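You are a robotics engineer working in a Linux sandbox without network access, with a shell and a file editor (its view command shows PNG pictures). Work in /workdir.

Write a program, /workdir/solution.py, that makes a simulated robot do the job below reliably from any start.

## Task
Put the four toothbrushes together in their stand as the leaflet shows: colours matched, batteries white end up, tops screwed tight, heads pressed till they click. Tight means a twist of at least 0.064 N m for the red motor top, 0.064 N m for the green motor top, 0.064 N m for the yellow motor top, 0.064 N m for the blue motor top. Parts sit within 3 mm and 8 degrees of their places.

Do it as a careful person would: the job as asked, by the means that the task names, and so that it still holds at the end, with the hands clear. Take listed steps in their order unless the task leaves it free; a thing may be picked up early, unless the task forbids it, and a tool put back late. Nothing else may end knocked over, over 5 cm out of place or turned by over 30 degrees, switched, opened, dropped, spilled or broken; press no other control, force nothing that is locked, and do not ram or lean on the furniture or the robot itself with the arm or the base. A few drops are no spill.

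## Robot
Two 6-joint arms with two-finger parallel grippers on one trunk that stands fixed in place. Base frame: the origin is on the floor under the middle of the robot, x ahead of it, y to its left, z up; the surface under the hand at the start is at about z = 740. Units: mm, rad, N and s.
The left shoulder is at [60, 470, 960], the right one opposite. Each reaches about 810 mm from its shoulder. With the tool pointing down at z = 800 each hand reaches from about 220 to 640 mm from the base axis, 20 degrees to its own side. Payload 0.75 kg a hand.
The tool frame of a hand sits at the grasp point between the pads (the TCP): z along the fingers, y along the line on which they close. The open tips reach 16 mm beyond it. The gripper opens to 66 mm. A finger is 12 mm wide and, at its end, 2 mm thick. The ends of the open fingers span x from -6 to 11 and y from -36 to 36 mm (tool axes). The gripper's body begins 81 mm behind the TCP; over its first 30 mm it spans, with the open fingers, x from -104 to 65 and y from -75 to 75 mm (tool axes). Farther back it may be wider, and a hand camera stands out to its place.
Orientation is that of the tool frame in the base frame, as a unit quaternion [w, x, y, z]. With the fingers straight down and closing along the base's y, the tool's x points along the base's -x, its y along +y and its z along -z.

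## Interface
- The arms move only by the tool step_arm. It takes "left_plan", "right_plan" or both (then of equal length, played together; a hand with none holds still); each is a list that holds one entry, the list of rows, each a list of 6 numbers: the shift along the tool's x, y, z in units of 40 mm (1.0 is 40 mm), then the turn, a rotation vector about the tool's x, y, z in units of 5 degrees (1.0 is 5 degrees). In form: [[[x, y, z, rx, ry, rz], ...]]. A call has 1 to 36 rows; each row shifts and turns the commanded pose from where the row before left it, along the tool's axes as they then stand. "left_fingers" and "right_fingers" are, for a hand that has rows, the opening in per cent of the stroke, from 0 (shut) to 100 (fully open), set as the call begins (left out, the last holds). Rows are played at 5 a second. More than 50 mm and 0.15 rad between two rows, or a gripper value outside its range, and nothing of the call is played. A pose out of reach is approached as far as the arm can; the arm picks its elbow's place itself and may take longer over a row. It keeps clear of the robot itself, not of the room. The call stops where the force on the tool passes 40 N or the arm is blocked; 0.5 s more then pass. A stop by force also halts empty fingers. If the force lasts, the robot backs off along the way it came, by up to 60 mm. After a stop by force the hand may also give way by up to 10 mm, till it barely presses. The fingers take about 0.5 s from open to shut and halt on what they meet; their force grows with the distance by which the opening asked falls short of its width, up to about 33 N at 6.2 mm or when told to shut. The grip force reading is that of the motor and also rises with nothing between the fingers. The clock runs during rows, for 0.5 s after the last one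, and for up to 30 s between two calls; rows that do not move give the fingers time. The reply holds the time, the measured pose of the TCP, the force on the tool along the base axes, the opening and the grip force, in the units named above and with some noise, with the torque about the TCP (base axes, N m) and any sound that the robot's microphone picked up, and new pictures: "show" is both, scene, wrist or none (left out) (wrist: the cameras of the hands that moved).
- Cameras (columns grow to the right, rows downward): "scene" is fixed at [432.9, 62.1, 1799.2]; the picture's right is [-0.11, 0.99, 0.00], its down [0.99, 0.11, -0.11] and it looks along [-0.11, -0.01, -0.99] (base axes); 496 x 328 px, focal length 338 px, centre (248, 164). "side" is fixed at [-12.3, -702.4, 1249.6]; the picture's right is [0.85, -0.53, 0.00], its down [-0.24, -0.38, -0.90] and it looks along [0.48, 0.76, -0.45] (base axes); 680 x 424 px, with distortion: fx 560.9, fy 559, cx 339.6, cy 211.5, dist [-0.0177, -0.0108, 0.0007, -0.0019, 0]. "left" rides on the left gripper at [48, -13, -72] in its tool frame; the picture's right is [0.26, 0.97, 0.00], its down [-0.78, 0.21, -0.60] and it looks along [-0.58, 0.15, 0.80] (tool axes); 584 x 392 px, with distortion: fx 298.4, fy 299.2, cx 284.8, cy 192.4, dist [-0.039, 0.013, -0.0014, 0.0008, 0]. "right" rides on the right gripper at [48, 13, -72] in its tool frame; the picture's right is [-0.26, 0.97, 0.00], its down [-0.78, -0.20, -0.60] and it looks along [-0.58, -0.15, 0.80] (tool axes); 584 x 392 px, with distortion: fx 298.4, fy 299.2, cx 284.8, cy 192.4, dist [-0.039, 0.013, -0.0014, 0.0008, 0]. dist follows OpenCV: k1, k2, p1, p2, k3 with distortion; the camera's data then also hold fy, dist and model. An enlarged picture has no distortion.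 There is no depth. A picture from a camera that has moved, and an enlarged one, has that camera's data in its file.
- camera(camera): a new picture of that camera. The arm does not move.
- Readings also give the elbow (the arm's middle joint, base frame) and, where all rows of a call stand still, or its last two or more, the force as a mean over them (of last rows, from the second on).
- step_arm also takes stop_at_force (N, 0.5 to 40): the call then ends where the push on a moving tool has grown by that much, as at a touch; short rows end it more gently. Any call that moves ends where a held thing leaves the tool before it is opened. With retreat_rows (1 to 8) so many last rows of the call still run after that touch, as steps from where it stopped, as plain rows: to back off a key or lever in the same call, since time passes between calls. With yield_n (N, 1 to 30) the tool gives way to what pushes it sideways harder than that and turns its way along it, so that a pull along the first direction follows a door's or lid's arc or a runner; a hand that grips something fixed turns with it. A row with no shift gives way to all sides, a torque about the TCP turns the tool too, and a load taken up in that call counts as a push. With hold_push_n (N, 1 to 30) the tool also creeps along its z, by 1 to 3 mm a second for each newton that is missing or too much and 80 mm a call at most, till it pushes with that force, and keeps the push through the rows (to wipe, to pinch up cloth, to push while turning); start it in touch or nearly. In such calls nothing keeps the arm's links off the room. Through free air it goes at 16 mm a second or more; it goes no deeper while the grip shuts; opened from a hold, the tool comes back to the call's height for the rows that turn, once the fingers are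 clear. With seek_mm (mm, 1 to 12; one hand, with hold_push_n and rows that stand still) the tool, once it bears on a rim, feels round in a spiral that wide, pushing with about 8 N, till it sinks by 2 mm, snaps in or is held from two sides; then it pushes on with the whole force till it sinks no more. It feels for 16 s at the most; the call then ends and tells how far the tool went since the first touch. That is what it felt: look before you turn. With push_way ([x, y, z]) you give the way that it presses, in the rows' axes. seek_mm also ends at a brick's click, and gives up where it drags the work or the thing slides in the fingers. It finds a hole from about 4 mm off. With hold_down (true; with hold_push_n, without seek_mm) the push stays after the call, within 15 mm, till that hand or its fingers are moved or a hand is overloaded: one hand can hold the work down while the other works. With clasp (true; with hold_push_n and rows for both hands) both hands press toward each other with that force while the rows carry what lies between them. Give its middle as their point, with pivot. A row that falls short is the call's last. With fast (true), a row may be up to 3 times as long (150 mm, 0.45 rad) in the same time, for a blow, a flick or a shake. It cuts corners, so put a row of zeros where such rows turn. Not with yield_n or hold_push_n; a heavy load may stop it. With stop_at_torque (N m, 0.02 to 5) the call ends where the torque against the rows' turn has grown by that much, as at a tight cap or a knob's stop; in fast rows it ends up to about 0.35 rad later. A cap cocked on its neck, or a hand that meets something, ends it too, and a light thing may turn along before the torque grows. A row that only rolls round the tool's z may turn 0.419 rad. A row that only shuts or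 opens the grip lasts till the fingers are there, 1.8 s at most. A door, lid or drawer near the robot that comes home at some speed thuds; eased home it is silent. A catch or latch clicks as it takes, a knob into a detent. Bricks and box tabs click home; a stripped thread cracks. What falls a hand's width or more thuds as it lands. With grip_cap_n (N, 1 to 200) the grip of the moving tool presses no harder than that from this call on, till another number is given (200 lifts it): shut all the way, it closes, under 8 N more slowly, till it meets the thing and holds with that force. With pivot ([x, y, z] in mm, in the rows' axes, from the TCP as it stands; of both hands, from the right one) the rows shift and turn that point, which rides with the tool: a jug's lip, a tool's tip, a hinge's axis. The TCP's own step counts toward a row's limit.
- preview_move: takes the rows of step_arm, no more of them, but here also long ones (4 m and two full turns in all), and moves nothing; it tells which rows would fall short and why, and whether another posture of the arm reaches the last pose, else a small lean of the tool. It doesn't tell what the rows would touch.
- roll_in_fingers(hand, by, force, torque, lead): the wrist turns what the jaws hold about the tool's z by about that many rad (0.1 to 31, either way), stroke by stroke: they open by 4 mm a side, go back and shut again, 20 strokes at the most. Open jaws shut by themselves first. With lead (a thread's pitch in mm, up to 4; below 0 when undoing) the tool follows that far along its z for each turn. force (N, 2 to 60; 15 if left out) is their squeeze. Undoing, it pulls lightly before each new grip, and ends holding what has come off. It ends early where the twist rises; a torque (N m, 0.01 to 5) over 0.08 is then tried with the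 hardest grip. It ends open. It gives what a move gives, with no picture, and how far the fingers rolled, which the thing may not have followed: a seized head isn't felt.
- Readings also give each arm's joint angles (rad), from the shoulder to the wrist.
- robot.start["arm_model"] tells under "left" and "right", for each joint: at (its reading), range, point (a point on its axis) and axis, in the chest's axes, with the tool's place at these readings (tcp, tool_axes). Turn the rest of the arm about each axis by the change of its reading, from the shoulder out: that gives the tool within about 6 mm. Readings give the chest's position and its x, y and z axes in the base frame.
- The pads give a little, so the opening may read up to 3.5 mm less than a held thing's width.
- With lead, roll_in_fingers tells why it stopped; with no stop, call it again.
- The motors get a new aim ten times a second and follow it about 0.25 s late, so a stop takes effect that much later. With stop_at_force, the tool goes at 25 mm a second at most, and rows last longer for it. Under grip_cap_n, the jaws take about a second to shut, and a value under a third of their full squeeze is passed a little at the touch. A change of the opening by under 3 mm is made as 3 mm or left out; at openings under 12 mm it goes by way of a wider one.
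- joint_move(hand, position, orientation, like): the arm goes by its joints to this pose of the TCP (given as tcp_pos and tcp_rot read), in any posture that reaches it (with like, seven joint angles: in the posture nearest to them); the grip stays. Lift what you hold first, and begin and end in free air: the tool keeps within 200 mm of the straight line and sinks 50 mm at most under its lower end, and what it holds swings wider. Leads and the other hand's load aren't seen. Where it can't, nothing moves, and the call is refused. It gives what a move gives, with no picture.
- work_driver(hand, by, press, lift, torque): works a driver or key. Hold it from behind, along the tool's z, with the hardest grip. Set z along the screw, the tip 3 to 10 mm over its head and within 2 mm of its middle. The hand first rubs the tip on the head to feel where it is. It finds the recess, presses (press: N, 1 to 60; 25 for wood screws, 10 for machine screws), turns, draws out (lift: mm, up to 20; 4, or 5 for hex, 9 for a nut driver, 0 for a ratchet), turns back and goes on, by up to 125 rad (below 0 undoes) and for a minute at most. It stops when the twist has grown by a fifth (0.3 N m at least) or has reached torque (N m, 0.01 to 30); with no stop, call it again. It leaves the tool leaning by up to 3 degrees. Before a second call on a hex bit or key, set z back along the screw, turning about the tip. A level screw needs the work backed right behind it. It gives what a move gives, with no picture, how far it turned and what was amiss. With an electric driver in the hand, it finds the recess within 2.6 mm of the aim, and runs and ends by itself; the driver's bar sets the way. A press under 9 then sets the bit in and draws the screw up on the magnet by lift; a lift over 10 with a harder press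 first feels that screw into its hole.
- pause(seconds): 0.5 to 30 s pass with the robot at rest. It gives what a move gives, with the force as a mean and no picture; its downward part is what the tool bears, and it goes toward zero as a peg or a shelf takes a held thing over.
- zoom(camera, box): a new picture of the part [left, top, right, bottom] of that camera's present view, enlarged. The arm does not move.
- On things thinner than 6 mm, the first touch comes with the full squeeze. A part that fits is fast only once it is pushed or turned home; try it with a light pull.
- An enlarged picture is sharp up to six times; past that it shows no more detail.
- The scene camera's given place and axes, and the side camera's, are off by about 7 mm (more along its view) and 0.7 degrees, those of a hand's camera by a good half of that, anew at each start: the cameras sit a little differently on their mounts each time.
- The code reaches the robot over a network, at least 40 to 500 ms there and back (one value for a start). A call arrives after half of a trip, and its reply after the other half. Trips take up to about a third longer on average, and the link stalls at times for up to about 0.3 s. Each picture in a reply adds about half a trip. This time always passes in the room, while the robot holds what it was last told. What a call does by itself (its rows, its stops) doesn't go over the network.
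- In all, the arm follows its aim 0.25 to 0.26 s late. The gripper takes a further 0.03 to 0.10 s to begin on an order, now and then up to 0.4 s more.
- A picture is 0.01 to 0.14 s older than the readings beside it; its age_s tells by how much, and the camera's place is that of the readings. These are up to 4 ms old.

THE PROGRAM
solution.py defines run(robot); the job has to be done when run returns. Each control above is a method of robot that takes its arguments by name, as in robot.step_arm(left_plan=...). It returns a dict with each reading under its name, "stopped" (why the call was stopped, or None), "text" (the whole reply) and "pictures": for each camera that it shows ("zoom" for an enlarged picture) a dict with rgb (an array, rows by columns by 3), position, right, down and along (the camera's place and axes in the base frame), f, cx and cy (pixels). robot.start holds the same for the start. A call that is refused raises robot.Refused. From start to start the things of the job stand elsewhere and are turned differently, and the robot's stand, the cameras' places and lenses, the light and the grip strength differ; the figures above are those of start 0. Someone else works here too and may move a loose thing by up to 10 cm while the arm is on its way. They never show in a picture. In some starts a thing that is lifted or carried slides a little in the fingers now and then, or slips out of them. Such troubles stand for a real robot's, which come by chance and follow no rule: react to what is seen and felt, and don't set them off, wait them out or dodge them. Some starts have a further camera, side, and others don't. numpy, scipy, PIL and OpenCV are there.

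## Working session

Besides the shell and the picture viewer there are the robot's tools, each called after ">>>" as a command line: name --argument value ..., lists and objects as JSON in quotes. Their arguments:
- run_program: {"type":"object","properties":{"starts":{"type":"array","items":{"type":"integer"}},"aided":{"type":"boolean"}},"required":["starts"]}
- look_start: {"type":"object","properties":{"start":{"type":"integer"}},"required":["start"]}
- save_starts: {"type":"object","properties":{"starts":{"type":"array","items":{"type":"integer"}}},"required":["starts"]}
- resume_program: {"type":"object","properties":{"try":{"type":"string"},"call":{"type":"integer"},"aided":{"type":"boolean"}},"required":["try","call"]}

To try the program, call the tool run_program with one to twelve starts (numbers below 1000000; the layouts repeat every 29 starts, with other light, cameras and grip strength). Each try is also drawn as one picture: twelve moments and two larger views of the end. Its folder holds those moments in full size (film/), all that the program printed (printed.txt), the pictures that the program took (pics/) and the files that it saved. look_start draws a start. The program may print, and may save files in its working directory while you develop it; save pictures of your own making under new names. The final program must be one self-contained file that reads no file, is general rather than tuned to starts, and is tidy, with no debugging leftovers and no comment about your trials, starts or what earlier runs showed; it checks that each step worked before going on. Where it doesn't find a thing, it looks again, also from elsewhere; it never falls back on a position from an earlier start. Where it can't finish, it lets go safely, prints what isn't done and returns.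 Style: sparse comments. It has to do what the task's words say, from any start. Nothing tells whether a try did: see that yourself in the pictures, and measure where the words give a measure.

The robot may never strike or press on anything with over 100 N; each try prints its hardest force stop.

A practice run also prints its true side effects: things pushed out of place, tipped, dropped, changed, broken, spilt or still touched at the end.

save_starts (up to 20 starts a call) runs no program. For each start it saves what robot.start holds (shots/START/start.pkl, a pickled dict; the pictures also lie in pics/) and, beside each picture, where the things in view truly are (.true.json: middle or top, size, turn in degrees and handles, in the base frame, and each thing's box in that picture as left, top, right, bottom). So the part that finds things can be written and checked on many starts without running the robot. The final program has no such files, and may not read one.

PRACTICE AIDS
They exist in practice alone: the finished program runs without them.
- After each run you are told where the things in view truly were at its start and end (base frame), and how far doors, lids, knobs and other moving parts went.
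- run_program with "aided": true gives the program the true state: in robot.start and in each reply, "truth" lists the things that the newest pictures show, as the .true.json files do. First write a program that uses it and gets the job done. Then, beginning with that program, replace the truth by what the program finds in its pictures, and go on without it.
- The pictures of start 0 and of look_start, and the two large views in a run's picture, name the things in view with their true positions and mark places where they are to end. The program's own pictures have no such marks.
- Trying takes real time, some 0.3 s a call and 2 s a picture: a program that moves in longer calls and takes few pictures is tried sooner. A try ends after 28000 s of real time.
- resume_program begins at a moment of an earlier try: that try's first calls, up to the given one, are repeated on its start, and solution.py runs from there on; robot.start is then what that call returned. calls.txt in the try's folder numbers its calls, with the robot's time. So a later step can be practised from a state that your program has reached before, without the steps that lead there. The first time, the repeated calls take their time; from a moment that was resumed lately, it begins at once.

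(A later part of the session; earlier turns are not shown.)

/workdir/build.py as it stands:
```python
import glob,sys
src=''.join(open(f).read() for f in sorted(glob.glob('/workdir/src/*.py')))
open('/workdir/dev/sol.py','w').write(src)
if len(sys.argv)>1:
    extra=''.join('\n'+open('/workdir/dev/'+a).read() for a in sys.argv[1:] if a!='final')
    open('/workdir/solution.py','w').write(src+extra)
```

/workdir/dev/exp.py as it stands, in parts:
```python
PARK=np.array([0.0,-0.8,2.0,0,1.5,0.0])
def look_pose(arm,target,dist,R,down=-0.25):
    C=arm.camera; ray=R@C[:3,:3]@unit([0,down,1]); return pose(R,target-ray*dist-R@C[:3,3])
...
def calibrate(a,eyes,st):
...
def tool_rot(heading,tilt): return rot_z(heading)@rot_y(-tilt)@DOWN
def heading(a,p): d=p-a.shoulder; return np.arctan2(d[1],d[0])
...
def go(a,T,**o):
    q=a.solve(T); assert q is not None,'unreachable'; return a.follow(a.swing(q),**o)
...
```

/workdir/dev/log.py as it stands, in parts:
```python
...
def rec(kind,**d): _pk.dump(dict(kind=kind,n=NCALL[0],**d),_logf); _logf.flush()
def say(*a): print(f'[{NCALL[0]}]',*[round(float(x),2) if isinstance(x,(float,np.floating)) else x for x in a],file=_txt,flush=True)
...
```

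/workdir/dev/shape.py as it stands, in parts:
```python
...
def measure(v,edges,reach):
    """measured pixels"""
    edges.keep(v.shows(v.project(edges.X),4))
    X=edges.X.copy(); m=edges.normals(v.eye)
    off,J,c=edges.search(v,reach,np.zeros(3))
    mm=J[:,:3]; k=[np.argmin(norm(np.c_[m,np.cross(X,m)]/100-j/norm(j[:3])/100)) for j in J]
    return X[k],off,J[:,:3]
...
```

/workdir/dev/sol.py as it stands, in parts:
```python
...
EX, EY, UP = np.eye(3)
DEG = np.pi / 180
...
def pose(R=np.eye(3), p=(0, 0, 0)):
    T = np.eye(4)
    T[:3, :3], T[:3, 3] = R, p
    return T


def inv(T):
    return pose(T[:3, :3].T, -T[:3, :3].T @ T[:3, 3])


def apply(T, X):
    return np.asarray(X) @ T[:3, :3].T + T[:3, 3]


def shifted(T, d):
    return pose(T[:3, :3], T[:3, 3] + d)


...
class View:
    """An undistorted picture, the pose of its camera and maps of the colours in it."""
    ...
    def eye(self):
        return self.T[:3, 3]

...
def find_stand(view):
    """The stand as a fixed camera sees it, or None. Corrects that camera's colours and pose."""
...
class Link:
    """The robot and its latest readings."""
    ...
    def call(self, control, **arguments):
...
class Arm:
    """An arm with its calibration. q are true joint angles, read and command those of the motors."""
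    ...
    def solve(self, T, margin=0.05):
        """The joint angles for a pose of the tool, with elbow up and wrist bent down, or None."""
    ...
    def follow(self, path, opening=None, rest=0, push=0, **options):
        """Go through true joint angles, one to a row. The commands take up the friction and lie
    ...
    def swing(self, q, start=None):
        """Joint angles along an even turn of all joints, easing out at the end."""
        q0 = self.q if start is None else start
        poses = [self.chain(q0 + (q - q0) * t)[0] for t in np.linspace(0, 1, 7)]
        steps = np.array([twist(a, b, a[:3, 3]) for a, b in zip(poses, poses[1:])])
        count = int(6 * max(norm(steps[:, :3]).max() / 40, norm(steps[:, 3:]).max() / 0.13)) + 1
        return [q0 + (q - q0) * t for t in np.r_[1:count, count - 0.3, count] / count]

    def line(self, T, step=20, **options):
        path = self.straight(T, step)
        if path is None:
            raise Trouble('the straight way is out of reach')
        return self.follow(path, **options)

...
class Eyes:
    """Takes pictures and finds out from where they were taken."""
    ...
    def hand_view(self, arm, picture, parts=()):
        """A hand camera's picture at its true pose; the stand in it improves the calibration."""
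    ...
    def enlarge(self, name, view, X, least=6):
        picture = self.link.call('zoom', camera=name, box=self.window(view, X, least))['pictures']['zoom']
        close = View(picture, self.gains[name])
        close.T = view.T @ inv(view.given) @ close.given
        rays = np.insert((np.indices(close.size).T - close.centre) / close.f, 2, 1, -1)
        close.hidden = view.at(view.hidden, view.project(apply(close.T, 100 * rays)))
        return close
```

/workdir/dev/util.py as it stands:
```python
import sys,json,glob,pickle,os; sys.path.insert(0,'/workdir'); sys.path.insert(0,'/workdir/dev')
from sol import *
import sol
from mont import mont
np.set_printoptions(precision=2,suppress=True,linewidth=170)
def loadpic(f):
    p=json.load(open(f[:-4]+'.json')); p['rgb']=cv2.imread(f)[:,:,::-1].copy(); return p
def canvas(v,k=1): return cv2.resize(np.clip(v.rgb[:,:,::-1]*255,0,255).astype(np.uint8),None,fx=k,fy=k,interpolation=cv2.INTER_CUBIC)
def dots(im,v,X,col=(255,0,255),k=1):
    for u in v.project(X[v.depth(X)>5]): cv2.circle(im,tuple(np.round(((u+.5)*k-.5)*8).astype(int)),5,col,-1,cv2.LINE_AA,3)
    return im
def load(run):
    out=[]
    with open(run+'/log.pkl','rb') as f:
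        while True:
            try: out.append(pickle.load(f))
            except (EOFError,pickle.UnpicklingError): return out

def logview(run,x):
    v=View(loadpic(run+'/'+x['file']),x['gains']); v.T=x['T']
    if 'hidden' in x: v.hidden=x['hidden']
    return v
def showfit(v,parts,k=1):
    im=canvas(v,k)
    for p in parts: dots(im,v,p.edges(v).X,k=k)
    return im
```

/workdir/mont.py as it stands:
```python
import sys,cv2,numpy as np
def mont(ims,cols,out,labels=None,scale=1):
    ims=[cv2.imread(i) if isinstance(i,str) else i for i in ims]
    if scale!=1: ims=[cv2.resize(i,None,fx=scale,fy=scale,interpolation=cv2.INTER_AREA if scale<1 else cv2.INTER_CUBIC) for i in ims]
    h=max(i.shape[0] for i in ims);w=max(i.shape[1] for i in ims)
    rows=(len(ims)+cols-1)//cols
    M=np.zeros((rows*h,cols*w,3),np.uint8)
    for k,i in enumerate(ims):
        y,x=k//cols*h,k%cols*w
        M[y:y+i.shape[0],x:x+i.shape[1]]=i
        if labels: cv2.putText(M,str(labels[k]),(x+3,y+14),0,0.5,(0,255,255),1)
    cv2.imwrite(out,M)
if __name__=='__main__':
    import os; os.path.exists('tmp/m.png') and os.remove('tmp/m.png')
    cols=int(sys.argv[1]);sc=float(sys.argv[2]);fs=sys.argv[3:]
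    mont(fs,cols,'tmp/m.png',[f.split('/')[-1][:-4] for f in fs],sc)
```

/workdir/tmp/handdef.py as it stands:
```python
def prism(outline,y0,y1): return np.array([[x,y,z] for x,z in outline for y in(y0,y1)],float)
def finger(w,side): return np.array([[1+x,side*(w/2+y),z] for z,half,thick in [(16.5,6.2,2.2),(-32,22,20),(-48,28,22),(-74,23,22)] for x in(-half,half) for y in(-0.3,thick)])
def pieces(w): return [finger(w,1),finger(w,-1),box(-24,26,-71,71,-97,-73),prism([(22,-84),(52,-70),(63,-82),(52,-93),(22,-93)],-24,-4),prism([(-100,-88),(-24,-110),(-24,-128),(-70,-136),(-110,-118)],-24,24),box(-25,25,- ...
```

View /workdir/tmp/m.png

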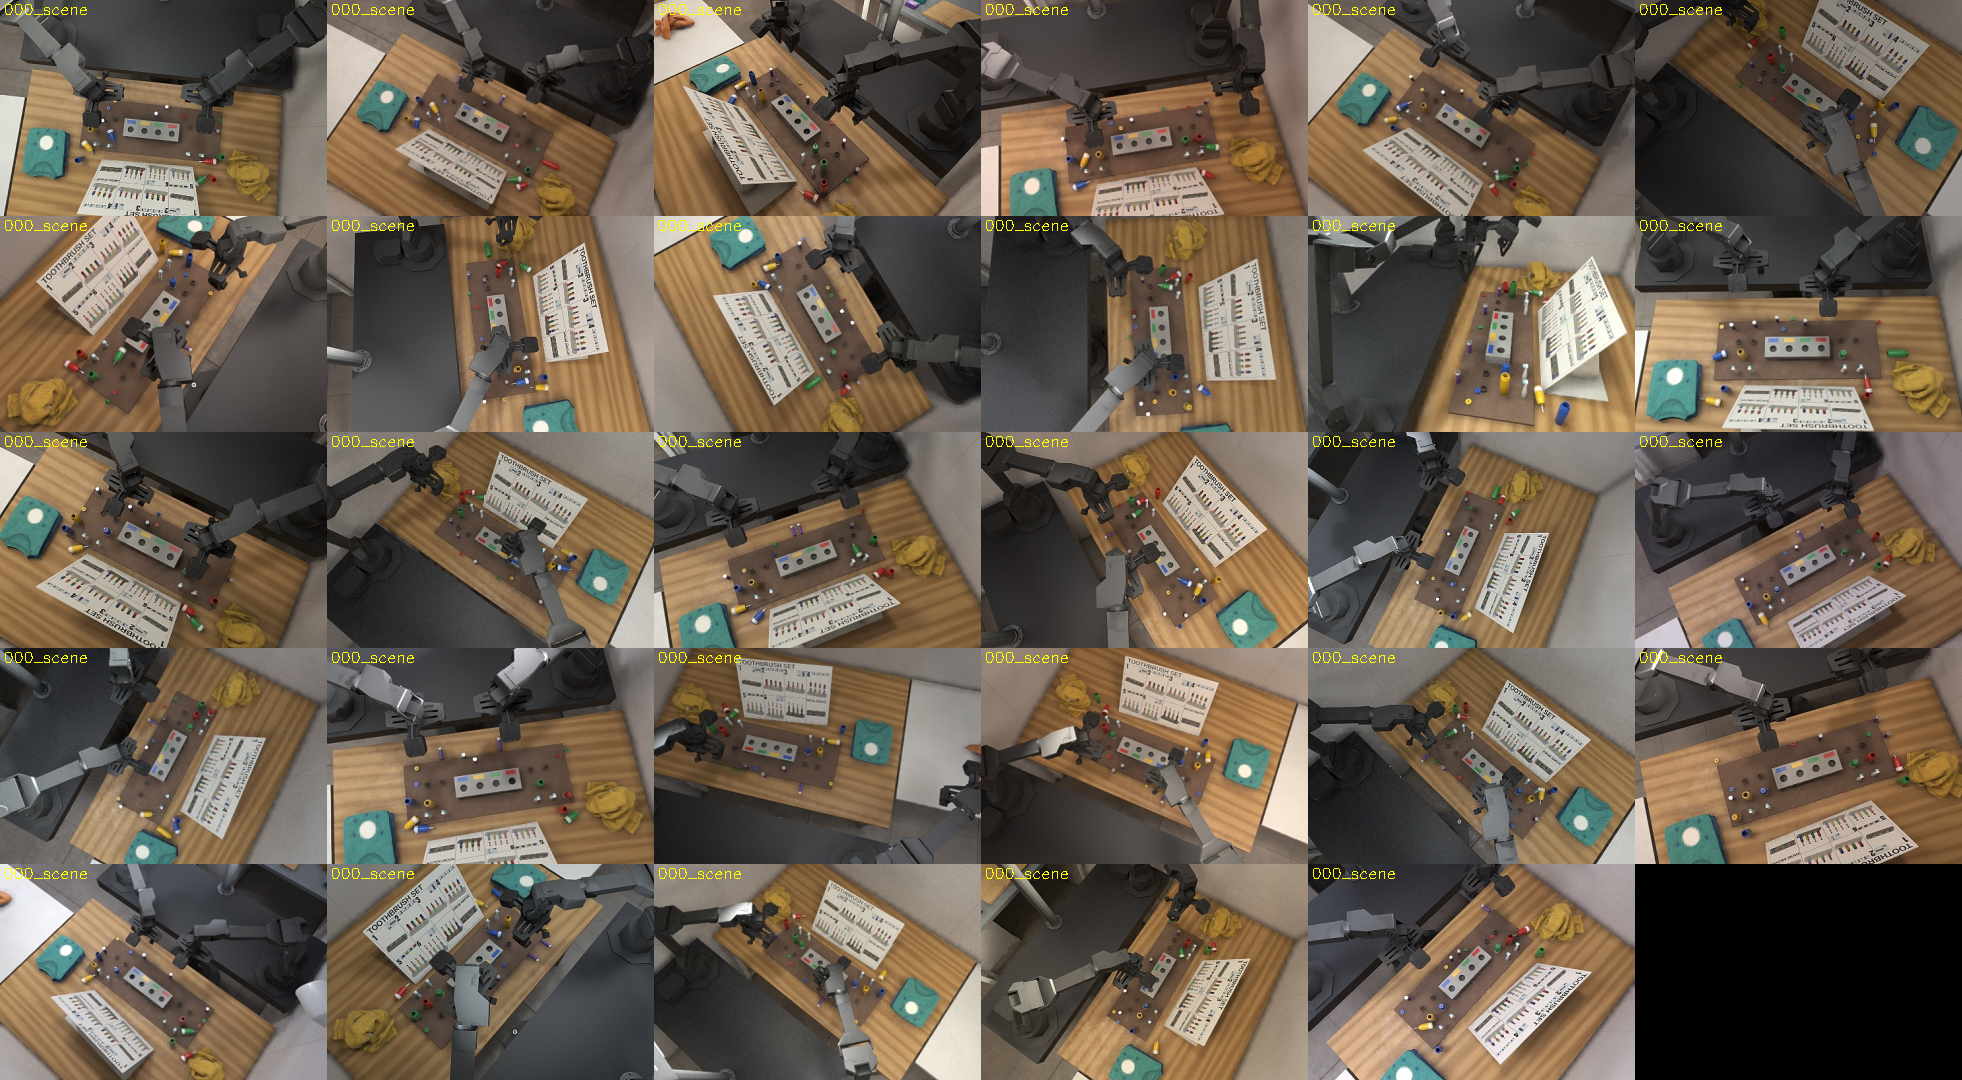

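```bash
cd /workdir
cat > dev/e8.py <<'E'
TR={}
def note(link):
    pass
_c2=Link.call
def _c3(self,control,**kw):
    r=_c2(self,control,**kw)
    for t in r.get('truth',[]) or []:
        TR[(t['name'],round(t['centre'][0]/8),round(t['centre'][1]/8))]=t
    return r
Link.call=_c3
def shot(link,eyes,name,v,X,tag,least=6,**k):
    z=eyes.enlarge(name,v,X,least); z.file='pics/'+sorted(_os.listdir('pics'))[-1][:-4].rstrip('.')+'.png'
    rec('shot',file=z.file,T=z.T,gains=z.gains,tag=tag,hidden=z.hidden if z.hidden.any() else np.zeros((1,1),np.uint8),cam=name,**k); return z
def run(robot):
    link=Link(robot); arms={s:Arm(link,s) for s in('left','right')}; eyes=Eyes(link)
    for a in arms.values(): a.follow(a.swing(PARK))
    p=link.call('camera',camera='scene')['pictures']['scene']; v=View(p,np.ones(3))
    z=eyes.enlarge('scene',v,np.array([[x,y,760] for x in(300,560) for y in(-220,320)]))
    eyes.stand=st=find_stand(z); eyes.gains['scene']=z.gains
    v=View(p,z.gains); v.T=z.T@inv(z.given)@v.given; rec('shot',file=p['file'],T=v.T,gains=z.gains,tag='whole',cam='scene',stand=st.T)
    for x in(-80,130):
        for y in(-300,0,300):
            if x>0 and y==0: continue
            shot(link,eyes,'scene',v,apply(st.T,[[x+i*125,y+j*160,770] for i in(-1,1) for j in(-1,1)]),'tile')
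    for a in arms.values():
        calibrate(a,eyes,st); s=a.sign
        for x,y,hd,tl,dist in[(110,280,-20,20,340),(110,280,35,15,320),(-60,270,0,-5,320),(-80,60,45,0,320)]:
            T=look_pose(a,apply(st.T,[x,-s*y,770]),dist,tool_rot(s*hd*DEG,tl*DEG),-0.3); q=a.solve(T)
            say('survey',T[:3,3],q)
            if q is not None: r=a.follow(a.swing(q),rest=2,show='wrist'); eyes.hand_view(a,r['pictures'][a.side]); rec('mark')
        odd=[t for t in TR.values() if (t['centre'][1]>0)==(s<0) and (('ring' in t['name'] and t['tilt']>10) or ('top' in t['name'] and 5<abs(t['tilt']-91)<60))]
        for t in odd[:3]:
            c=np.array(t['centre'])
            for dh,tl in((0,0),(0,20),(50,15)):
                R=tool_rot(heading(a,c)+dh*DEG,tl*DEG); T=pose(R,c-R[:,2]*(105 if c[0]<450 else 120)); q=a.solve(T)
                if q is None or a.solve(shifted(T,UP*80)) is None: continue
                go(a,shifted(T,UP*80),opening=36); r=a.line(T,rest=2,show='wrist'); w=eyes.hand_view(a,r['pictures'][a.side])
                shot(link,eyes,a.side,w,c+(16 if 'ring' in t['name'] else 48)*np.vstack([np.eye(3),-np.eye(3)]),'close',truth=t); a.line(shifted(T,UP*80))
        a.follow(a.swing(PARK),opening=66)
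    rec('truth',things=list(TR.values())); print(len(TR))
E
python3 build.py log.py exp.py e8.py
```

```text
(no output)
```

>>> run_program --starts '[1,2,7,8,10,14,16,18,20,21,22,25]' --aided true

```text
start 1: the program ran to its end; ended at 104 s after 35 calls; force stops 0; side effects: none; picture: runs/024_start1/film.png
truly, at the start (base frame, mm): red brush handle middle [498.0, 380.0, 753.0], turned 4.0 degrees; purple battery middle [324.0, 37.0, 747.0], turned 89.0 degrees; red name ring middle [492.0, 204.0, 754.0], turned 158.0 degrees; green brush handle middle [576.0, 293.0, 790.0], turned -52.0 degrees; purple battery middle [346.0, 168.0, 765.0], turned 32.0 degrees; green name ring middle [462.0, 297.0, 754.0], turned 63.0 degrees; yellow brush handle middle [632.0, -300.0, 780.0], turned -44.0 degrees; purple battery middle [389.0, -25.0, 775.0], turned -143.0 degrees; yellow name ring middle [346.0, -60.0, 744.0], turned -91.0 degrees; blue brush handle middle [526.0, -302.0, 790.0], turned 180.0 degrees; purple battery middle [326.0, -202.0, 747.0], turned 92.0 degrees; blue name ring middle [466.0, -201.0, 754.0], turned -90.0 degrees; red motor top middle [635.0, 315.0, 753.0], turned 135.0 degrees; white brush head middle [563.0, 183.0, 784.0], turned -90.0 degrees; green motor top middle [639.0, 258.0, 753.0], turned -59.0 degrees; white brush head middle [563.0, 243.0, 784.0], turned -90.0 degrees
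truly, at the end (base frame, mm): red brush handle middle [498.0, 380.0, 753.0], turned 4.0 degrees; purple battery middle [324.0, 37.0, 747.0], turned 89.0 degrees; red name ring middle [492.0, 204.0, 754.0], turned 158.0 degrees; green brush handle middle [576.0, 293.0, 790.0], turned -52.0 degrees; purple battery middle [346.0, 168.0, 765.0], turned 32.0 degrees; green name ring middle [462.0, 297.0, 754.0], turned 63.0 degrees; yellow brush handle middle [632.0, -300.0, 780.0], turned -44.0 degrees; purple battery middle [389.0, -25.0, 775.0], turned -143.0 degrees; yellow name ring middle [346.0, -60.0, 744.0], turned -91.0 degrees; blue brush handle middle [526.0, -302.0, 790.0], turned 180.0 degrees; purple battery middle [326.0, -202.0, 747.0], turned 92.0 degrees; blue name ring middle [466.0, -201.0, 754.0], turned -90.0 degrees; red motor top middle [635.0, 315.0, 753.0], turned 135.0 degrees; white brush head middle [563.0, 183.0, 784.0], turned -90.0 degrees; green motor top middle [639.0, 258.0, 753.0], turned -59.0 degrees; white brush head middle [563.0, 243.0, 784.0], turned -90.0 degrees
16

start 2: the program ran to its end; ended at 130 s after 47 calls; force stops 0; side effects: none; picture: runs/024_start2/film.png
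truly, at the start (base frame, mm): red brush handle middle [521.0, 360.0, 790.0], turned 94.0 degrees; purple battery middle [388.0, 392.0, 765.0], turned 10.0 degrees; red name ring middle [316.0, 172.0, 754.0], turned 32.0 degrees; green brush handle middle [476.0, 307.0, 790.0], turned -101.0 degrees; purple battery middle [349.0, 279.0, 775.0], turned 162.0 degrees; green name ring middle [430.0, 392.0, 744.0], turned -71.0 degrees; yellow brush handle middle [476.0, -116.0, 790.0], turned -81.0 degrees; purple battery middle [327.0, 21.0, 775.0], turned -50.0 degrees; yellow name ring middle [278.0, -105.0, 744.0], turned -167.0 degrees; blue brush handle middle [455.0, -237.0, 790.0], turned -90.0 degrees; purple battery middle [360.0, -228.0, 775.0], turned -136.0 degrees; blue name ring middle [357.0, -184.0, 754.0], turned 80.0 degrees; red motor top middle [577.0, 342.0, 753.0], turned -63.0 degrees; white brush head middle [513.0, 233.0, 784.0], turned -90.0 degrees; green motor top middle [455.0, 233.0, 790.0], turned -90.0 degrees; white brush head middle [513.0, 293.0, 784.0], turned -90.0 degrees
truly, at the end (base frame, mm): red brush handle middle [521.0, 360.0, 790.0], turned 94.0 degrees; purple battery middle [388.0, 392.0, 765.0], turned 10.0 degrees; red name ring middle [316.0, 172.0, 754.0], turned 32.0 degrees; green brush handle middle [476.0, 307.0, 790.0], turned -101.0 degrees; purple battery middle [349.0, 279.0, 775.0], turned 162.0 degrees; green name ring middle [430.0, 392.0, 744.0], turned -71.0 degrees; yellow brush handle middle [476.0, -116.0, 790.0], turned -81.0 degrees; purple battery middle [327.0, 21.0, 775.0], turned -50.0 degrees; yellow name ring middle [278.0, -105.0, 744.0], turned -167.0 degrees; blue brush handle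 middle [455.0, -237.0, 790.0], turned -90.0 degrees; purple battery middle [360.0, -228.0, 775.0], turned -136.0 degrees; blue name ring middle [357.0, -184.0, 754.0], turned 80.0 degrees; red motor top middle [577.0, 342.0, 753.0], turned -63.0 degrees; white brush head middle [513.0, 233.0, 784.0], turned -90.0 degrees; green motor top middle [455.0, 233.0, 790.0], turned -90.0 degrees; white brush head middle [513.0, 293.0, 784.0], turned -90.0 degrees
16

start 7: the program ran to its end; ended at 103 s after 33 calls; force stops 0; side effects: none; picture: runs/024_start7/film.png
truly, at the start (base frame, mm): red brush handle middle [405.0, 343.0, 790.0], turned -90.0 degrees; purple battery middle [263.0, 353.0, 775.0], turned 102.0 degrees; red name ring middle [284.0, 196.0, 754.0], turned 152.0 degrees; green brush handle middle [373.0, 493.0, 753.0], turned -176.0 degrees; purple battery middle [334.0, 313.0, 775.0], turned 28.0 degrees; green name ring middle [256.0, 267.0, 754.0], turned -47.0 degrees; yellow brush handle middle [422.0, -112.0, 790.0], turned -73.0 degrees; purple battery middle [269.0, -224.0, 765.0], turned 34.0 degrees; yellow name ring middle [353.0, -229.0, 744.0], turned -71.0 degrees; blue brush handle middle [527.0, -159.0, 780.0], turned 139.0 degrees; purple battery middle [370.0, -158.0, 775.0], turned 88.0 degrees; blue name ring middle [288.0, 43.0, 754.0], turned -69.0 degrees; red motor top middle [438.0, 402.0, 763.0], turned 118.0 degrees; white brush head middle [463.0, 283.0, 784.0], turned -90.0 degrees; green motor top middle [538.0, 376.0, 753.0], turned 139.0 degrees; white brush head middle [463.0, 343.0, 784.0], turned -90.0 degrees
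truly, at the end (base frame, mm): red brush handle middle [405.0, 343.0, 790.0], turned -90.0 degrees; purple battery middle [263.0, 353.0, 775.0], turned 102.0 degrees; red name ring middle [284.0, 196.0, 754.0], turned 152.0 degrees; green brush handle middle [373.0, 493.0, 753.0], turned -176.0 degrees; purple battery middle [334.0, 313.0, 775.0], turned 28.0 degrees; green name ring middle [256.0, 267.0, 754.0], turned -47.0 degrees; yellow brush handle middle [422.0, -112.0, 790.0], turned -73.0 degrees; purple battery middle [269.0, -224.0, 765.0], turned 34.0 degrees; yellow name ring middle [353.0, -229.0, 744.0], turned -71.0 degrees; blue brush handle middle [527.0, -159.0, 780.0], turned 139.0 degrees; purple battery middle [370.0, -158.0, 775.0], turned 88.0 degrees; blue name ring middle [288.0, 43.0, 754.0], turned -69.0 degrees; red motor top middle [438.0, 402.0, 763.0], turned 118.0 degrees; white brush head middle [463.0, 283.0, 784.0], turned -90.0 degrees; green motor top middle [538.0, 376.0, 753.0], turned 139.0 degrees; white brush head middle [463.0, 343.0, 784.0], turned -90.0 degrees
16

start 8: the program ran to its end; ended at 121 s after 47 calls; force stops 0; side effects: none; picture: runs/024_start8/film.png
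truly, at the start (base frame, mm): red brush handle middle [514.0, 290.0, 790.0], turned -139.0 degrees; purple battery middle [374.0, 116.0, 775.0], turned 21.0 degrees; red name ring middle [342.0, 11.0, 748.0], turned 88.0 degrees; green brush handle middle [650.0, 257.0, 753.0], turned 94.0 degrees; purple battery middle [479.0, 346.0, 765.0], turned -29.0 degrees; green name ring middle [386.0, -36.0, 754.0], turned -12.0 degrees; yellow brush handle middle [654.0, -234.0, 780.0], turned -52.0 degrees; purple battery middle [395.0, -298.0, 775.0], turned 69.0 degrees; yellow name ring middle [382.0, -73.0, 754.0], turned 147.0 degrees; blue brush handle middle [505.0, -287.0, 790.0], turned -90.0 degrees; purple battery middle [387.0, 51.0, 775.0], turned -166.0 degrees; blue name ring middle [359.0, -326.0, 744.0], turned 175.0 degrees; red motor top middle [554.0, 356.0, 753.0], turned 106.0 degrees; white brush head middle [563.0, 183.0, 784.0], turned -90.0 degrees; green motor top middle [505.0, 183.0, 790.0], turned -90.0 degrees; white brush head middle [563.0, 243.0, 784.0], turned -90.0 degrees
truly, at the end (base frame, mm): red brush handle middle [514.0, 290.0, 790.0], turned -139.0 degrees; purple battery middle [374.0, 116.0, 775.0], turned 21.0 degrees; red name ring middle [342.0, 11.0, 748.0], turned 88.0 degrees; green brush handle middle [650.0, 257.0, 753.0], turned 94.0 degrees; purple battery middle [479.0, 346.0, 765.0], turned -29.0 degrees; green name ring middle [386.0, -36.0, 754.0], turned -12.0 degrees; yellow brush handle middle [654.0, -234.0, 780.0], turned -52.0 degrees; purple battery middle [395.0, -298.0, 775.0], turned 69.0 degrees; yellow name ring middle [382.0, -73.0, 754.0], turned 147.0 degrees; blue brush handle middle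 [505.0, -287.0, 790.0], turned -90.0 degrees; purple battery middle [387.0, 51.0, 775.0], turned -166.0 degrees; blue name ring middle [359.0, -326.0, 744.0], turned 175.0 degrees; red motor top middle [554.0, 356.0, 753.0], turned 106.0 degrees; white brush head middle [563.0, 183.0, 784.0], turned -90.0 degrees; green motor top middle [505.0, 183.0, 790.0], turned -90.0 degrees; white brush head middle [563.0, 243.0, 784.0], turned -90.0 degrees
16

start 10: the program ran to its end; ended at 112 s after 35 calls; force stops 0; side effects: none; picture: runs/024_start10/film.png
truly, at the start (base frame, mm): red brush handle middle [369.0, 382.0, 753.0], turned -173.0 degrees; purple battery middle [300.0, 153.0, 775.0], turned -155.0 degrees; green brush handle middle [405.0, 303.0, 790.0], turned -90.0 degrees; purple battery middle [344.0, 302.0, 775.0], turned -67.0 degrees; green name ring middle [294.0, 59.0, 754.0], turned 66.0 degrees; yellow brush handle middle [405.0, -227.0, 790.0], turned -90.0 degrees; purple battery middle [274.0, -76.0, 775.0], turned -100.0 degrees; yellow name ring middle [308.0, -280.0, 754.0], turned -104.0 degrees; blue brush handle middle [564.0, -290.0, 780.0], turned -3.0 degrees; purple battery middle [263.0, -211.0, 775.0], turned 47.0 degrees; blue name ring middle [328.0, -238.0, 754.0], turned -161.0 degrees; red motor top middle [558.0, 293.0, 753.0], turned 77.0 degrees; white brush head middle [463.0, 183.0, 784.0], turned -90.0 degrees; green motor top middle [505.0, 354.0, 753.0], turned 77.0 degrees; white brush head middle [463.0, 243.0, 784.0], turned -90.0 degrees; yellow motor top middle [513.0, -235.0, 753.0], turned -168.0 degrees
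truly, at the end (base frame, mm): red brush handle middle [369.0, 382.0, 753.0], turned -173.0 degrees; purple battery middle [300.0, 153.0, 775.0], turned -155.0 degrees; green brush handle middle [405.0, 303.0, 790.0], turned -90.0 degrees; purple battery middle [344.0, 302.0, 775.0], turned -67.0 degrees; green name ring middle [294.0, 59.0, 754.0], turned 66.0 degrees; yellow brush handle middle [405.0, -227.0, 790.0], turned -90.0 degrees; purple battery middle [274.0, -76.0, 775.0], turned -100.0 degrees; yellow name ring middle [308.0, -280.0, 754.0], turned -104.0 degrees; blue brush handle middle [564.0, -290.0, 780.0], turned -3.0 degrees; purple battery middle [263.0, -211.0, 775.0], turned 47.0 degrees; blue name ring middle [328.0, -238.0, 754.0], turned -161.0 degrees; red motor top middle [558.0, 293.0, 753.0], turned 77.0 degrees; white brush head middle [463.0, 183.0, 784.0], turned -90.0 degrees; green motor top middle [505.0, 354.0, 753.0], turned 77.0 degrees; white brush head middle [463.0, 243.0, 784.0], turned -90.0 degrees; yellow motor top middle [513.0, -235.0, 753.0], turned -168.0 degrees
17

start 14: the program ran to its end; ended at 106 s after 35 calls; force stops 0; side effects: none; picture: runs/024_start14/film.png
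truly, at the start (base frame, mm): red brush handle middle [607.0, 308.0, 780.0], turned 175.0 degrees; purple battery middle [355.0, 249.0, 775.0], turned 44.0 degrees; red name ring middle [294.0, 340.0, 744.0], turned 99.0 degrees; green brush handle middle [455.0, 303.0, 790.0], turned -90.0 degrees; purple battery middle [276.0, 29.0, 747.0], turned 88.0 degrees; green name ring middle [310.0, -102.0, 754.0], turned -107.0 degrees; yellow brush handle middle [455.0, -227.0, 790.0], turned -90.0 degrees; purple battery middle [383.0, -330.0, 765.0], turned -67.0 degrees; yellow name ring middle [379.0, -257.0, 754.0], turned -9.0 degrees; blue brush handle middle [455.0, -287.0, 790.0], turned -90.0 degrees; purple battery middle [275.0, -3.0, 747.0], turned -90.0 degrees; blue name ring middle [354.0, -116.0, 754.0], turned 51.0 degrees; red motor top middle [587.0, 291.0, 753.0], turned -164.0 degrees; white brush head middle [513.0, 183.0, 784.0], turned -90.0 degrees; green motor top middle [459.0, 226.0, 763.0], turned -84.0 degrees; white brush head middle [513.0, 243.0, 784.0], turned -90.0 degrees
truly, at the end (base frame, mm): red brush handle middle [607.0, 308.0, 780.0], turned 175.0 degrees; purple battery middle [355.0, 249.0, 775.0], turned 44.0 degrees; red name ring middle [294.0, 340.0, 744.0], turned 99.0 degrees; green brush handle middle [455.0, 303.0, 790.0], turned -90.0 degrees; purple battery middle [276.0, 29.0, 747.0], turned 88.0 degrees; green name ring middle [310.0, -102.0, 754.0], turned -107.0 degrees; yellow brush handle middle [455.0, -227.0, 790.0], turned -90.0 degrees; purple battery middle [383.0, -330.0, 765.0], turned -67.0 degrees; yellow name ring middle [379.0, -257.0, 754.0], turned -9.0 degrees; blue brush handle middle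 [455.0, -287.0, 790.0], turned -90.0 degrees; purple battery middle [275.0, -3.0, 747.0], turned -90.0 degrees; blue name ring middle [354.0, -116.0, 754.0], turned 51.0 degrees; red motor top middle [587.0, 291.0, 753.0], turned -164.0 degrees; white brush head middle [513.0, 183.0, 784.0], turned -90.0 degrees; green motor top middle [459.0, 226.0, 763.0], turned -84.0 degrees; white brush head middle [513.0, 243.0, 784.0], turned -90.0 degrees
16

start 16: the program ran to its end; ended at 123 s after 47 calls; force stops 0; side effects: none; picture: runs/024_start16/film.png
truly, at the start (base frame, mm): red brush handle middle [638.0, 249.0, 780.0], turned -129.0 degrees; purple battery middle [382.0, 266.0, 775.0], turned 53.0 degrees; red name ring middle [375.0, 323.0, 754.0], turned -61.0 degrees; green brush handle middle [509.0, 388.0, 753.0], turned -177.0 degrees; purple battery middle [378.0, 54.0, 775.0], turned -104.0 degrees; green name ring middle [417.0, 244.0, 754.0], turned -1.0 degrees; yellow brush handle middle [513.0, -306.0, 790.0], turned 3.0 degrees; purple battery middle [469.0, -260.0, 775.0], turned 128.0 degrees; yellow name ring middle [399.0, -183.0, 754.0], turned 8.0 degrees; blue brush handle middle [572.0, -297.0, 790.0], turned -115.0 degrees; purple battery middle [343.0, -230.0, 765.0], turned -147.0 degrees; blue name ring middle [342.0, 70.0, 744.0], turned 26.0 degrees; red motor top middle [558.0, 346.0, 759.0], turned 159.0 degrees; white brush head middle [563.0, 183.0, 784.0], turned -90.0 degrees; green motor top middle [662.0, 332.0, 753.0], turned 58.0 degrees; white brush head middle [563.0, 243.0, 784.0], turned -90.0 degrees
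truly, at the end (base frame, mm): red brush handle middle [638.0, 249.0, 780.0], turned -129.0 degrees; purple battery middle [382.0, 266.0, 775.0], turned 53.0 degrees; red name ring middle [375.0, 323.0, 754.0], turned -61.0 degrees; green brush handle middle [509.0, 388.0, 753.0], turned -177.0 degrees; purple battery middle [378.0, 54.0, 775.0], turned -104.0 degrees; green name ring middle [417.0, 244.0, 754.0], turned -1.0 degrees; yellow brush handle middle [513.0, -306.0, 790.0], turned 3.0 degrees; purple battery middle [469.0, -260.0, 775.0], turned 128.0 degrees; yellow name ring middle [399.0, -183.0, 754.0], turned 8.0 degrees; blue brush handle middle [572.0, -297.0, 790.0], turned -115.0 degrees; purple battery middle [343.0, -230.0, 765.0], turned -147.0 degrees; blue name ring middle [342.0, 70.0, 744.0], turned 26.0 degrees; red motor top middle [558.0, 346.0, 759.0], turned 159.0 degrees; white brush head middle [563.0, 183.0, 784.0], turned -90.0 degrees; green motor top middle [662.0, 332.0, 753.0], turned 58.0 degrees; white brush head middle [563.0, 243.0, 784.0], turned -90.0 degrees
16

start 18: the program ran to its end; ended at 120 s after 47 calls; force stops 0; side effects: none; picture: runs/024_start18/film.png
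truly, at the start (base frame, mm): red brush handle middle [505.0, 243.0, 790.0], turned -90.0 degrees; purple battery middle [320.0, 129.0, 747.0], turned -90.0 degrees; red name ring middle [338.0, 227.0, 744.0], turned 10.0 degrees; green brush handle middle [505.0, 303.0, 790.0], turned -90.0 degrees; purple battery middle [372.0, 159.0, 775.0], turned -172.0 degrees; green name ring middle [371.0, 287.0, 754.0], turned -112.0 degrees; yellow brush handle middle [634.0, -332.0, 753.0], turned -98.0 degrees; purple battery middle [364.0, -10.0, 775.0], turned 45.0 degrees; yellow name ring middle [357.0, -295.0, 754.0], turned 87.0 degrees; blue brush handle middle [658.0, -243.0, 780.0], turned -154.0 degrees; purple battery middle [391.0, -315.0, 775.0], turned 178.0 degrees; blue name ring middle [374.0, 41.0, 754.0], turned -3.0 degrees; red motor top middle [565.0, 303.0, 790.0], turned -90.0 degrees; white brush head middle [563.0, 183.0, 784.0], turned -90.0 degrees; green motor top middle [505.0, 183.0, 790.0], turned -90.0 degrees; white brush head middle [563.0, 243.0, 784.0], turned -90.0 degrees
truly, at the end (base frame, mm): red brush handle middle [505.0, 243.0, 790.0], turned -90.0 degrees; purple battery middle [320.0, 129.0, 747.0], turned -90.0 degrees; red name ring middle [338.0, 227.0, 744.0], turned 10.0 degrees; green brush handle middle [505.0, 303.0, 790.0], turned -90.0 degrees; purple battery middle [372.0, 159.0, 775.0], turned -172.0 degrees; green name ring middle [371.0, 287.0, 754.0], turned -112.0 degrees; yellow brush handle middle [634.0, -332.0, 753.0], turned -98.0 degrees; purple battery middle [364.0, -10.0, 775.0], turned 45.0 degrees; yellow name ring middle [357.0, -295.0, 754.0], turned 87.0 degrees; blue brush handle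 middle [658.0, -243.0, 780.0], turned -154.0 degrees; purple battery middle [391.0, -315.0, 775.0], turned 178.0 degrees; blue name ring middle [374.0, 41.0, 754.0], turned -3.0 degrees; red motor top middle [565.0, 303.0, 790.0], turned -90.0 degrees; white brush head middle [563.0, 183.0, 784.0], turned -90.0 degrees; green motor top middle [505.0, 183.0, 790.0], turned -90.0 degrees; white brush head middle [563.0, 243.0, 784.0], turned -90.0 degrees
16

start 20: the program ran to its end; ended at 139 s after 55 calls; force stops 0; side effects: none; picture: runs/024_start20/film.png
truly, at the start (base frame, mm): red brush handle middle [505.0, 243.0, 790.0], turned -90.0 degrees; purple battery middle [393.0, -84.0, 775.0], turned 143.0 degrees; red name ring middle [423.0, 241.0, 754.0], turned -157.0 degrees; green brush handle middle [505.0, 303.0, 790.0], turned -90.0 degrees; purple battery middle [366.0, 91.0, 775.0], turned 47.0 degrees; green name ring middle [348.0, 140.0, 749.0], turned 63.0 degrees; yellow brush handle middle [505.0, -227.0, 790.0], turned -90.0 degrees; purple battery middle [347.0, 2.0, 765.0], turned 128.0 degrees; yellow name ring middle [380.0, -307.0, 754.0], turned -107.0 degrees; blue brush handle middle [645.0, -306.0, 780.0], turned 22.0 degrees; purple battery middle [328.0, -177.0, 747.0], turned -88.0 degrees; blue name ring middle [374.0, 51.0, 754.0], turned 130.0 degrees; red motor top middle [653.0, 309.0, 753.0], turned 44.0 degrees; white brush head middle [563.0, 183.0, 784.0], turned -90.0 degrees; green motor top middle [609.0, 250.0, 758.0], turned -24.0 degrees; white brush head middle [563.0, 243.0, 784.0], turned -90.0 degrees
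truly, at the end (base frame, mm): red brush handle middle [505.0, 243.0, 790.0], turned -90.0 degrees; purple battery middle [393.0, -84.0, 775.0], turned 143.0 degrees; red name ring middle [423.0, 241.0, 754.0], turned -157.0 degrees; green brush handle middle [505.0, 303.0, 790.0], turned -90.0 degrees; purple battery middle [366.0, 91.0, 775.0], turned 47.0 degrees; green name ring middle [348.0, 140.0, 749.0], turned 63.0 degrees; yellow brush handle middle [505.0, -227.0, 790.0], turned -90.0 degrees; purple battery middle [347.0, 2.0, 765.0], turned 128.0 degrees; yellow name ring middle [380.0, -307.0, 754.0], turned -107.0 degrees; blue brush handle middle [645.0, -306.0, 780.0], turned 22.0 degrees; purple battery middle [328.0, -177.0, 747.0], turned -88.0 degrees; blue name ring middle [374.0, 51.0, 754.0], turned 130.0 degrees; red motor top middle [653.0, 309.0, 753.0], turned 44.0 degrees; white brush head middle [563.0, 183.0, 784.0], turned -90.0 degrees; green motor top middle [609.0, 250.0, 758.0], turned -24.0 degrees; white brush head middle [563.0, 243.0, 784.0], turned -90.0 degrees
16

start 21: the program ran to its end; ended at 142 s after 55 calls; force stops 0; side effects: none; picture: runs/024_start21/film.png
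truly, at the start (base frame, mm): red brush handle middle [516.0, 232.0, 790.0], turned -74.0 degrees; purple battery middle [379.0, 76.0, 775.0], turned 126.0 degrees; red name ring middle [401.0, 161.0, 754.0], turned 72.0 degrees; green brush handle middle [652.0, 339.0, 780.0], turned 124.0 degrees; purple battery middle [344.0, 108.0, 765.0], turned 50.0 degrees; green name ring middle [340.0, 287.0, 744.0], turned 105.0 degrees; yellow brush handle middle [509.0, -241.0, 790.0], turned -176.0 degrees; purple battery middle [321.0, -154.0, 747.0], turned 87.0 degrees; yellow name ring middle [341.0, -58.0, 748.0], turned -100.0 degrees; blue brush handle middle [637.0, -236.0, 780.0], turned -97.0 degrees; purple battery middle [431.0, -202.0, 775.0], turned 160.0 degrees; blue name ring middle [404.0, -298.0, 754.0], turned 100.0 degrees; red motor top middle [632.0, 281.0, 753.0], turned -41.0 degrees; white brush head middle [563.0, 183.0, 784.0], turned -90.0 degrees; green motor top middle [505.0, 183.0, 790.0], turned -90.0 degrees; white brush head middle [563.0, 243.0, 784.0], turned -90.0 degrees
truly, at the end (base frame, mm): red brush handle middle [516.0, 232.0, 790.0], turned -74.0 degrees; purple battery middle [379.0, 76.0, 775.0], turned 126.0 degrees; green brush handle middle [652.0, 339.0, 780.0], turned 124.0 degrees; purple battery middle [344.0, 108.0, 765.0], turned 50.0 degrees; green name ring middle [340.0, 287.0, 744.0], turned 105.0 degrees; yellow brush handle middle [509.0, -241.0, 790.0], turned -176.0 degrees; purple battery middle [321.0, -154.0, 747.0], turned 87.0 degrees; yellow name ring middle [341.0, -58.0, 748.0], turned -100.0 degrees; blue brush handle middle [637.0, -236.0, 780.0], turned -97.0 degrees; purple battery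 middle [431.0, -202.0, 775.0], turned 160.0 degrees; blue name ring middle [404.0, -298.0, 754.0], turned 100.0 degrees; red motor top middle [632.0, 281.0, 753.0], turned -41.0 degrees; white brush head middle [563.0, 183.0, 784.0], turned -90.0 degrees; green motor top middle [505.0, 183.0, 790.0], turned -90.0 degrees; white brush head middle [563.0, 243.0, 784.0], turned -90.0 degrees; yellow motor top middle [594.0, -272.0, 763.0], turned 60.0 degrees
17

start 22: the program ran to its end; ended at 129 s after 43 calls; force stops 0; side effects: none; picture: runs/024_start22/film.png
truly, at the start (base frame, mm): red brush handle middle [662.0, 319.0, 780.0], turned -107.0 degrees; purple battery middle [322.0, 283.0, 747.0], turned -90.0 degrees; red name ring middle [367.0, 83.0, 754.0], turned -16.0 degrees; green brush handle middle [615.0, 350.0, 780.0], turned 79.0 degrees; purple battery middle [346.0, 170.0, 765.0], turned -138.0 degrees; green name ring middle [341.0, 230.0, 744.0], turned -118.0 degrees; yellow brush handle middle [505.0, -227.0, 790.0], turned -90.0 degrees; purple battery middle [342.0, -66.0, 765.0], turned 99.0 degrees; yellow name ring middle [399.0, -107.0, 754.0], turned -103.0 degrees; blue brush handle middle [610.0, -280.0, 780.0], turned -165.0 degrees; purple battery middle [457.0, -300.0, 775.0], turned -32.0 degrees; blue name ring middle [370.0, -247.0, 754.0], turned 166.0 degrees; red motor top middle [625.0, 299.0, 753.0], turned 43.0 degrees; white brush head middle [563.0, 183.0, 784.0], turned -90.0 degrees; green motor top middle [499.0, 278.0, 763.0], turned -103.0 degrees; white brush head middle [563.0, 243.0, 784.0], turned -90.0 degrees
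truly, at the end (base frame, mm): red brush handle middle [662.0, 319.0, 780.0], turned -107.0 degrees; purple battery middle [322.0, 283.0, 747.0], turned -90.0 degrees; red name ring middle [367.0, 83.0, 754.0], turned -16.0 degrees; green brush handle middle [615.0, 350.0, 780.0], turned 79.0 degrees; purple battery middle [346.0, 170.0, 765.0], turned -138.0 degrees; green name ring middle [341.0, 230.0, 744.0], turned -118.0 degrees; yellow brush handle middle [505.0, -227.0, 790.0], turned -90.0 degrees; purple battery middle [342.0, -66.0, 765.0], turned 99.0 degrees; yellow name ring middle [399.0, -107.0, 754.0], turned -103.0 degrees; blue brush handle middle [610.0, -280.0, 780.0], turned -165.0 degrees; purple battery middle [457.0, -300.0, 775.0], turned -32.0 degrees; blue name ring middle [370.0, -247.0, 754.0], turned 166.0 degrees; red motor top middle [625.0, 299.0, 753.0], turned 43.0 degrees; white brush head middle [563.0, 183.0, 784.0], turned -90.0 degrees; green motor top middle [499.0, 278.0, 763.0], turned -103.0 degrees; white brush head middle [563.0, 243.0, 784.0], turned -90.0 degrees
16

start 25: the program ran to its end; ended at 133 s after 47 calls; force stops 0; side effects: none; picture: runs/024_start25/film.png
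truly, at the start (base frame, mm): red brush handle middle [505.0, 243.0, 790.0], turned -90.0 degrees; purple battery middle [373.0, -14.0, 775.0], turned 134.0 degrees; red name ring middle [404.0, 117.0, 754.0], turned -65.0 degrees; green brush handle middle [505.0, 303.0, 790.0], turned -90.0 degrees; purple battery middle [345.0, 151.0, 765.0], turned -39.0 degrees; green name ring middle [447.0, 316.0, 754.0], turned -131.0 degrees; yellow brush handle middle [505.0, -227.0, 790.0], turned -90.0 degrees; purple battery middle [327.0, -188.0, 747.0], turned 90.0 degrees; yellow name ring middle [369.0, -331.0, 748.0], turned 7.0 degrees; blue brush handle middle [641.0, -329.0, 753.0], turned -95.0 degrees; purple battery middle [327.0, -274.0, 747.0], turned 90.0 degrees; blue name ring middle [398.0, -78.0, 754.0], turned 32.0 degrees; red motor top middle [635.0, 270.0, 753.0], turned -85.0 degrees; white brush head middle [563.0, 183.0, 784.0], turned -90.0 degrees; green motor top middle [505.0, 183.0, 790.0], turned -90.0 degrees; white brush head middle [563.0, 243.0, 784.0], turned -90.0 degrees
truly, at the end (base frame, mm): red brush handle middle [505.0, 243.0, 790.0], turned -90.0 degrees; purple battery middle [373.0, -14.0, 775.0], turned 134.0 degrees; red name ring middle [404.0, 117.0, 754.0], turned -65.0 degrees; green brush handle middle [505.0, 303.0, 790.0], turned -90.0 degrees; purple battery middle [345.0, 151.0, 765.0], turned -39.0 degrees; green name ring middle [447.0, 316.0, 754.0], turned -131.0 degrees; yellow brush handle middle [505.0, -227.0, 790.0], turned -90.0 degrees; purple battery middle [327.0, -188.0, 747.0], turned 90.0 degrees; yellow name ring middle [369.0, -331.0, 748.0], turned 7.0 degrees; blue brush handle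 middle [641.0, -329.0, 753.0], turned -95.0 degrees; purple battery middle [327.0, -274.0, 747.0], turned 90.0 degrees; blue name ring middle [398.0, -78.0, 754.0], turned 32.0 degrees; red motor top middle [635.0, 270.0, 753.0], turned -85.0 degrees; white brush head middle [563.0, 183.0, 784.0], turned -90.0 degrees; green motor top middle [505.0, 183.0, 790.0], turned -90.0 degrees; white brush head middle [563.0, 243.0, 784.0], turned -90.0 degrees
16
```

```bash
cd /workdir && cat > tmp/d1.py <<'E'
import sys; sys.path.insert(0,'/workdir/dev')
from util import *
import subprocess
run='runs/024_start'+sys.argv[1]; L=load(run)
f=[run+'/'+x['file'] for x in L if x['kind']=='shot' and x['tag']=='tile']
f+=[run+'/'+L[k-1]['file'] for k,x in enumerate(L) if x['kind']=='mark']
subprocess.run(['python3','mont.py','4','0.8']+f)
E
python3 tmp/d1.py 20; grep -h -v innov runs/024_start20/log.txt; grep -c unreachable runs/024*/log.txt; grep -h "False" runs/024*/log.txt | wc -l
```

```text
[17] fix [ 0.28 -4.4  -0.45] [-1.4  -0.55  0.12  3.56 -0.7  -4.48  0.    0.    0.03 -0.02 -0.14 -0.1 ] [-2.3  -1.56 -0.4 ] [-0.22  0.04  0.19]
[17] survey [458.39 220.87 981.92] [ 0.68  0.26  1.52 -0.32  1.19  1.12]
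[18] survey [488.84 338.71 977.25] [ 0.25  0.16  1.66  0.11  1.07 -0.4 ]
[19] survey [ 382.93  260.53 1003.64] [0.54 0.14 1.59 0.05 1.49 0.54]
[20] survey [351.47  94.01 999.41] [ 0.91  0.4   1.21 -0.    1.53  0.12]
[50] fix [ 8.71 -5.73 -0.38] [ 0.15 -0.27  0.2  -0.09  0.84 -0.25  0.    0.01 -0.02  0.19 -0.16 -0.16] [ -2.05  -1.42 -12.14] [-0.35 -0.22 -0.14]
[50] survey [ 469.51 -212.79  976.72] [ 0.7   0.31  1.47 -0.32  1.2   1.15]
[51] survey [ 494.59 -324.28  971.4 ] [ 0.31  0.18  1.66  0.09  1.05 -0.34]
[52] survey [ 389.94 -250.88  995.49] [0.59 0.17 1.57 0.05 1.47 0.58]
[53] survey [352.83 -81.74 991.65] [ 0.95  0.46  1.15 -0.    1.53  0.16]
runs/024_start1/log.txt:0
runs/024_start10/log.txt:0
runs/024_start14/log.txt:0
runs/024_start16/log.txt:0
runs/024_start18/log.txt:0
runs/024_start2/log.txt:0
runs/024_start20/log.txt:0
runs/024_start21/log.txt:0
runs/024_start22/log.txt:0
runs/024_start25/log.txt:0
runs/024_start7/log.txt:2
runs/024_start8/log.txt:0
0
```

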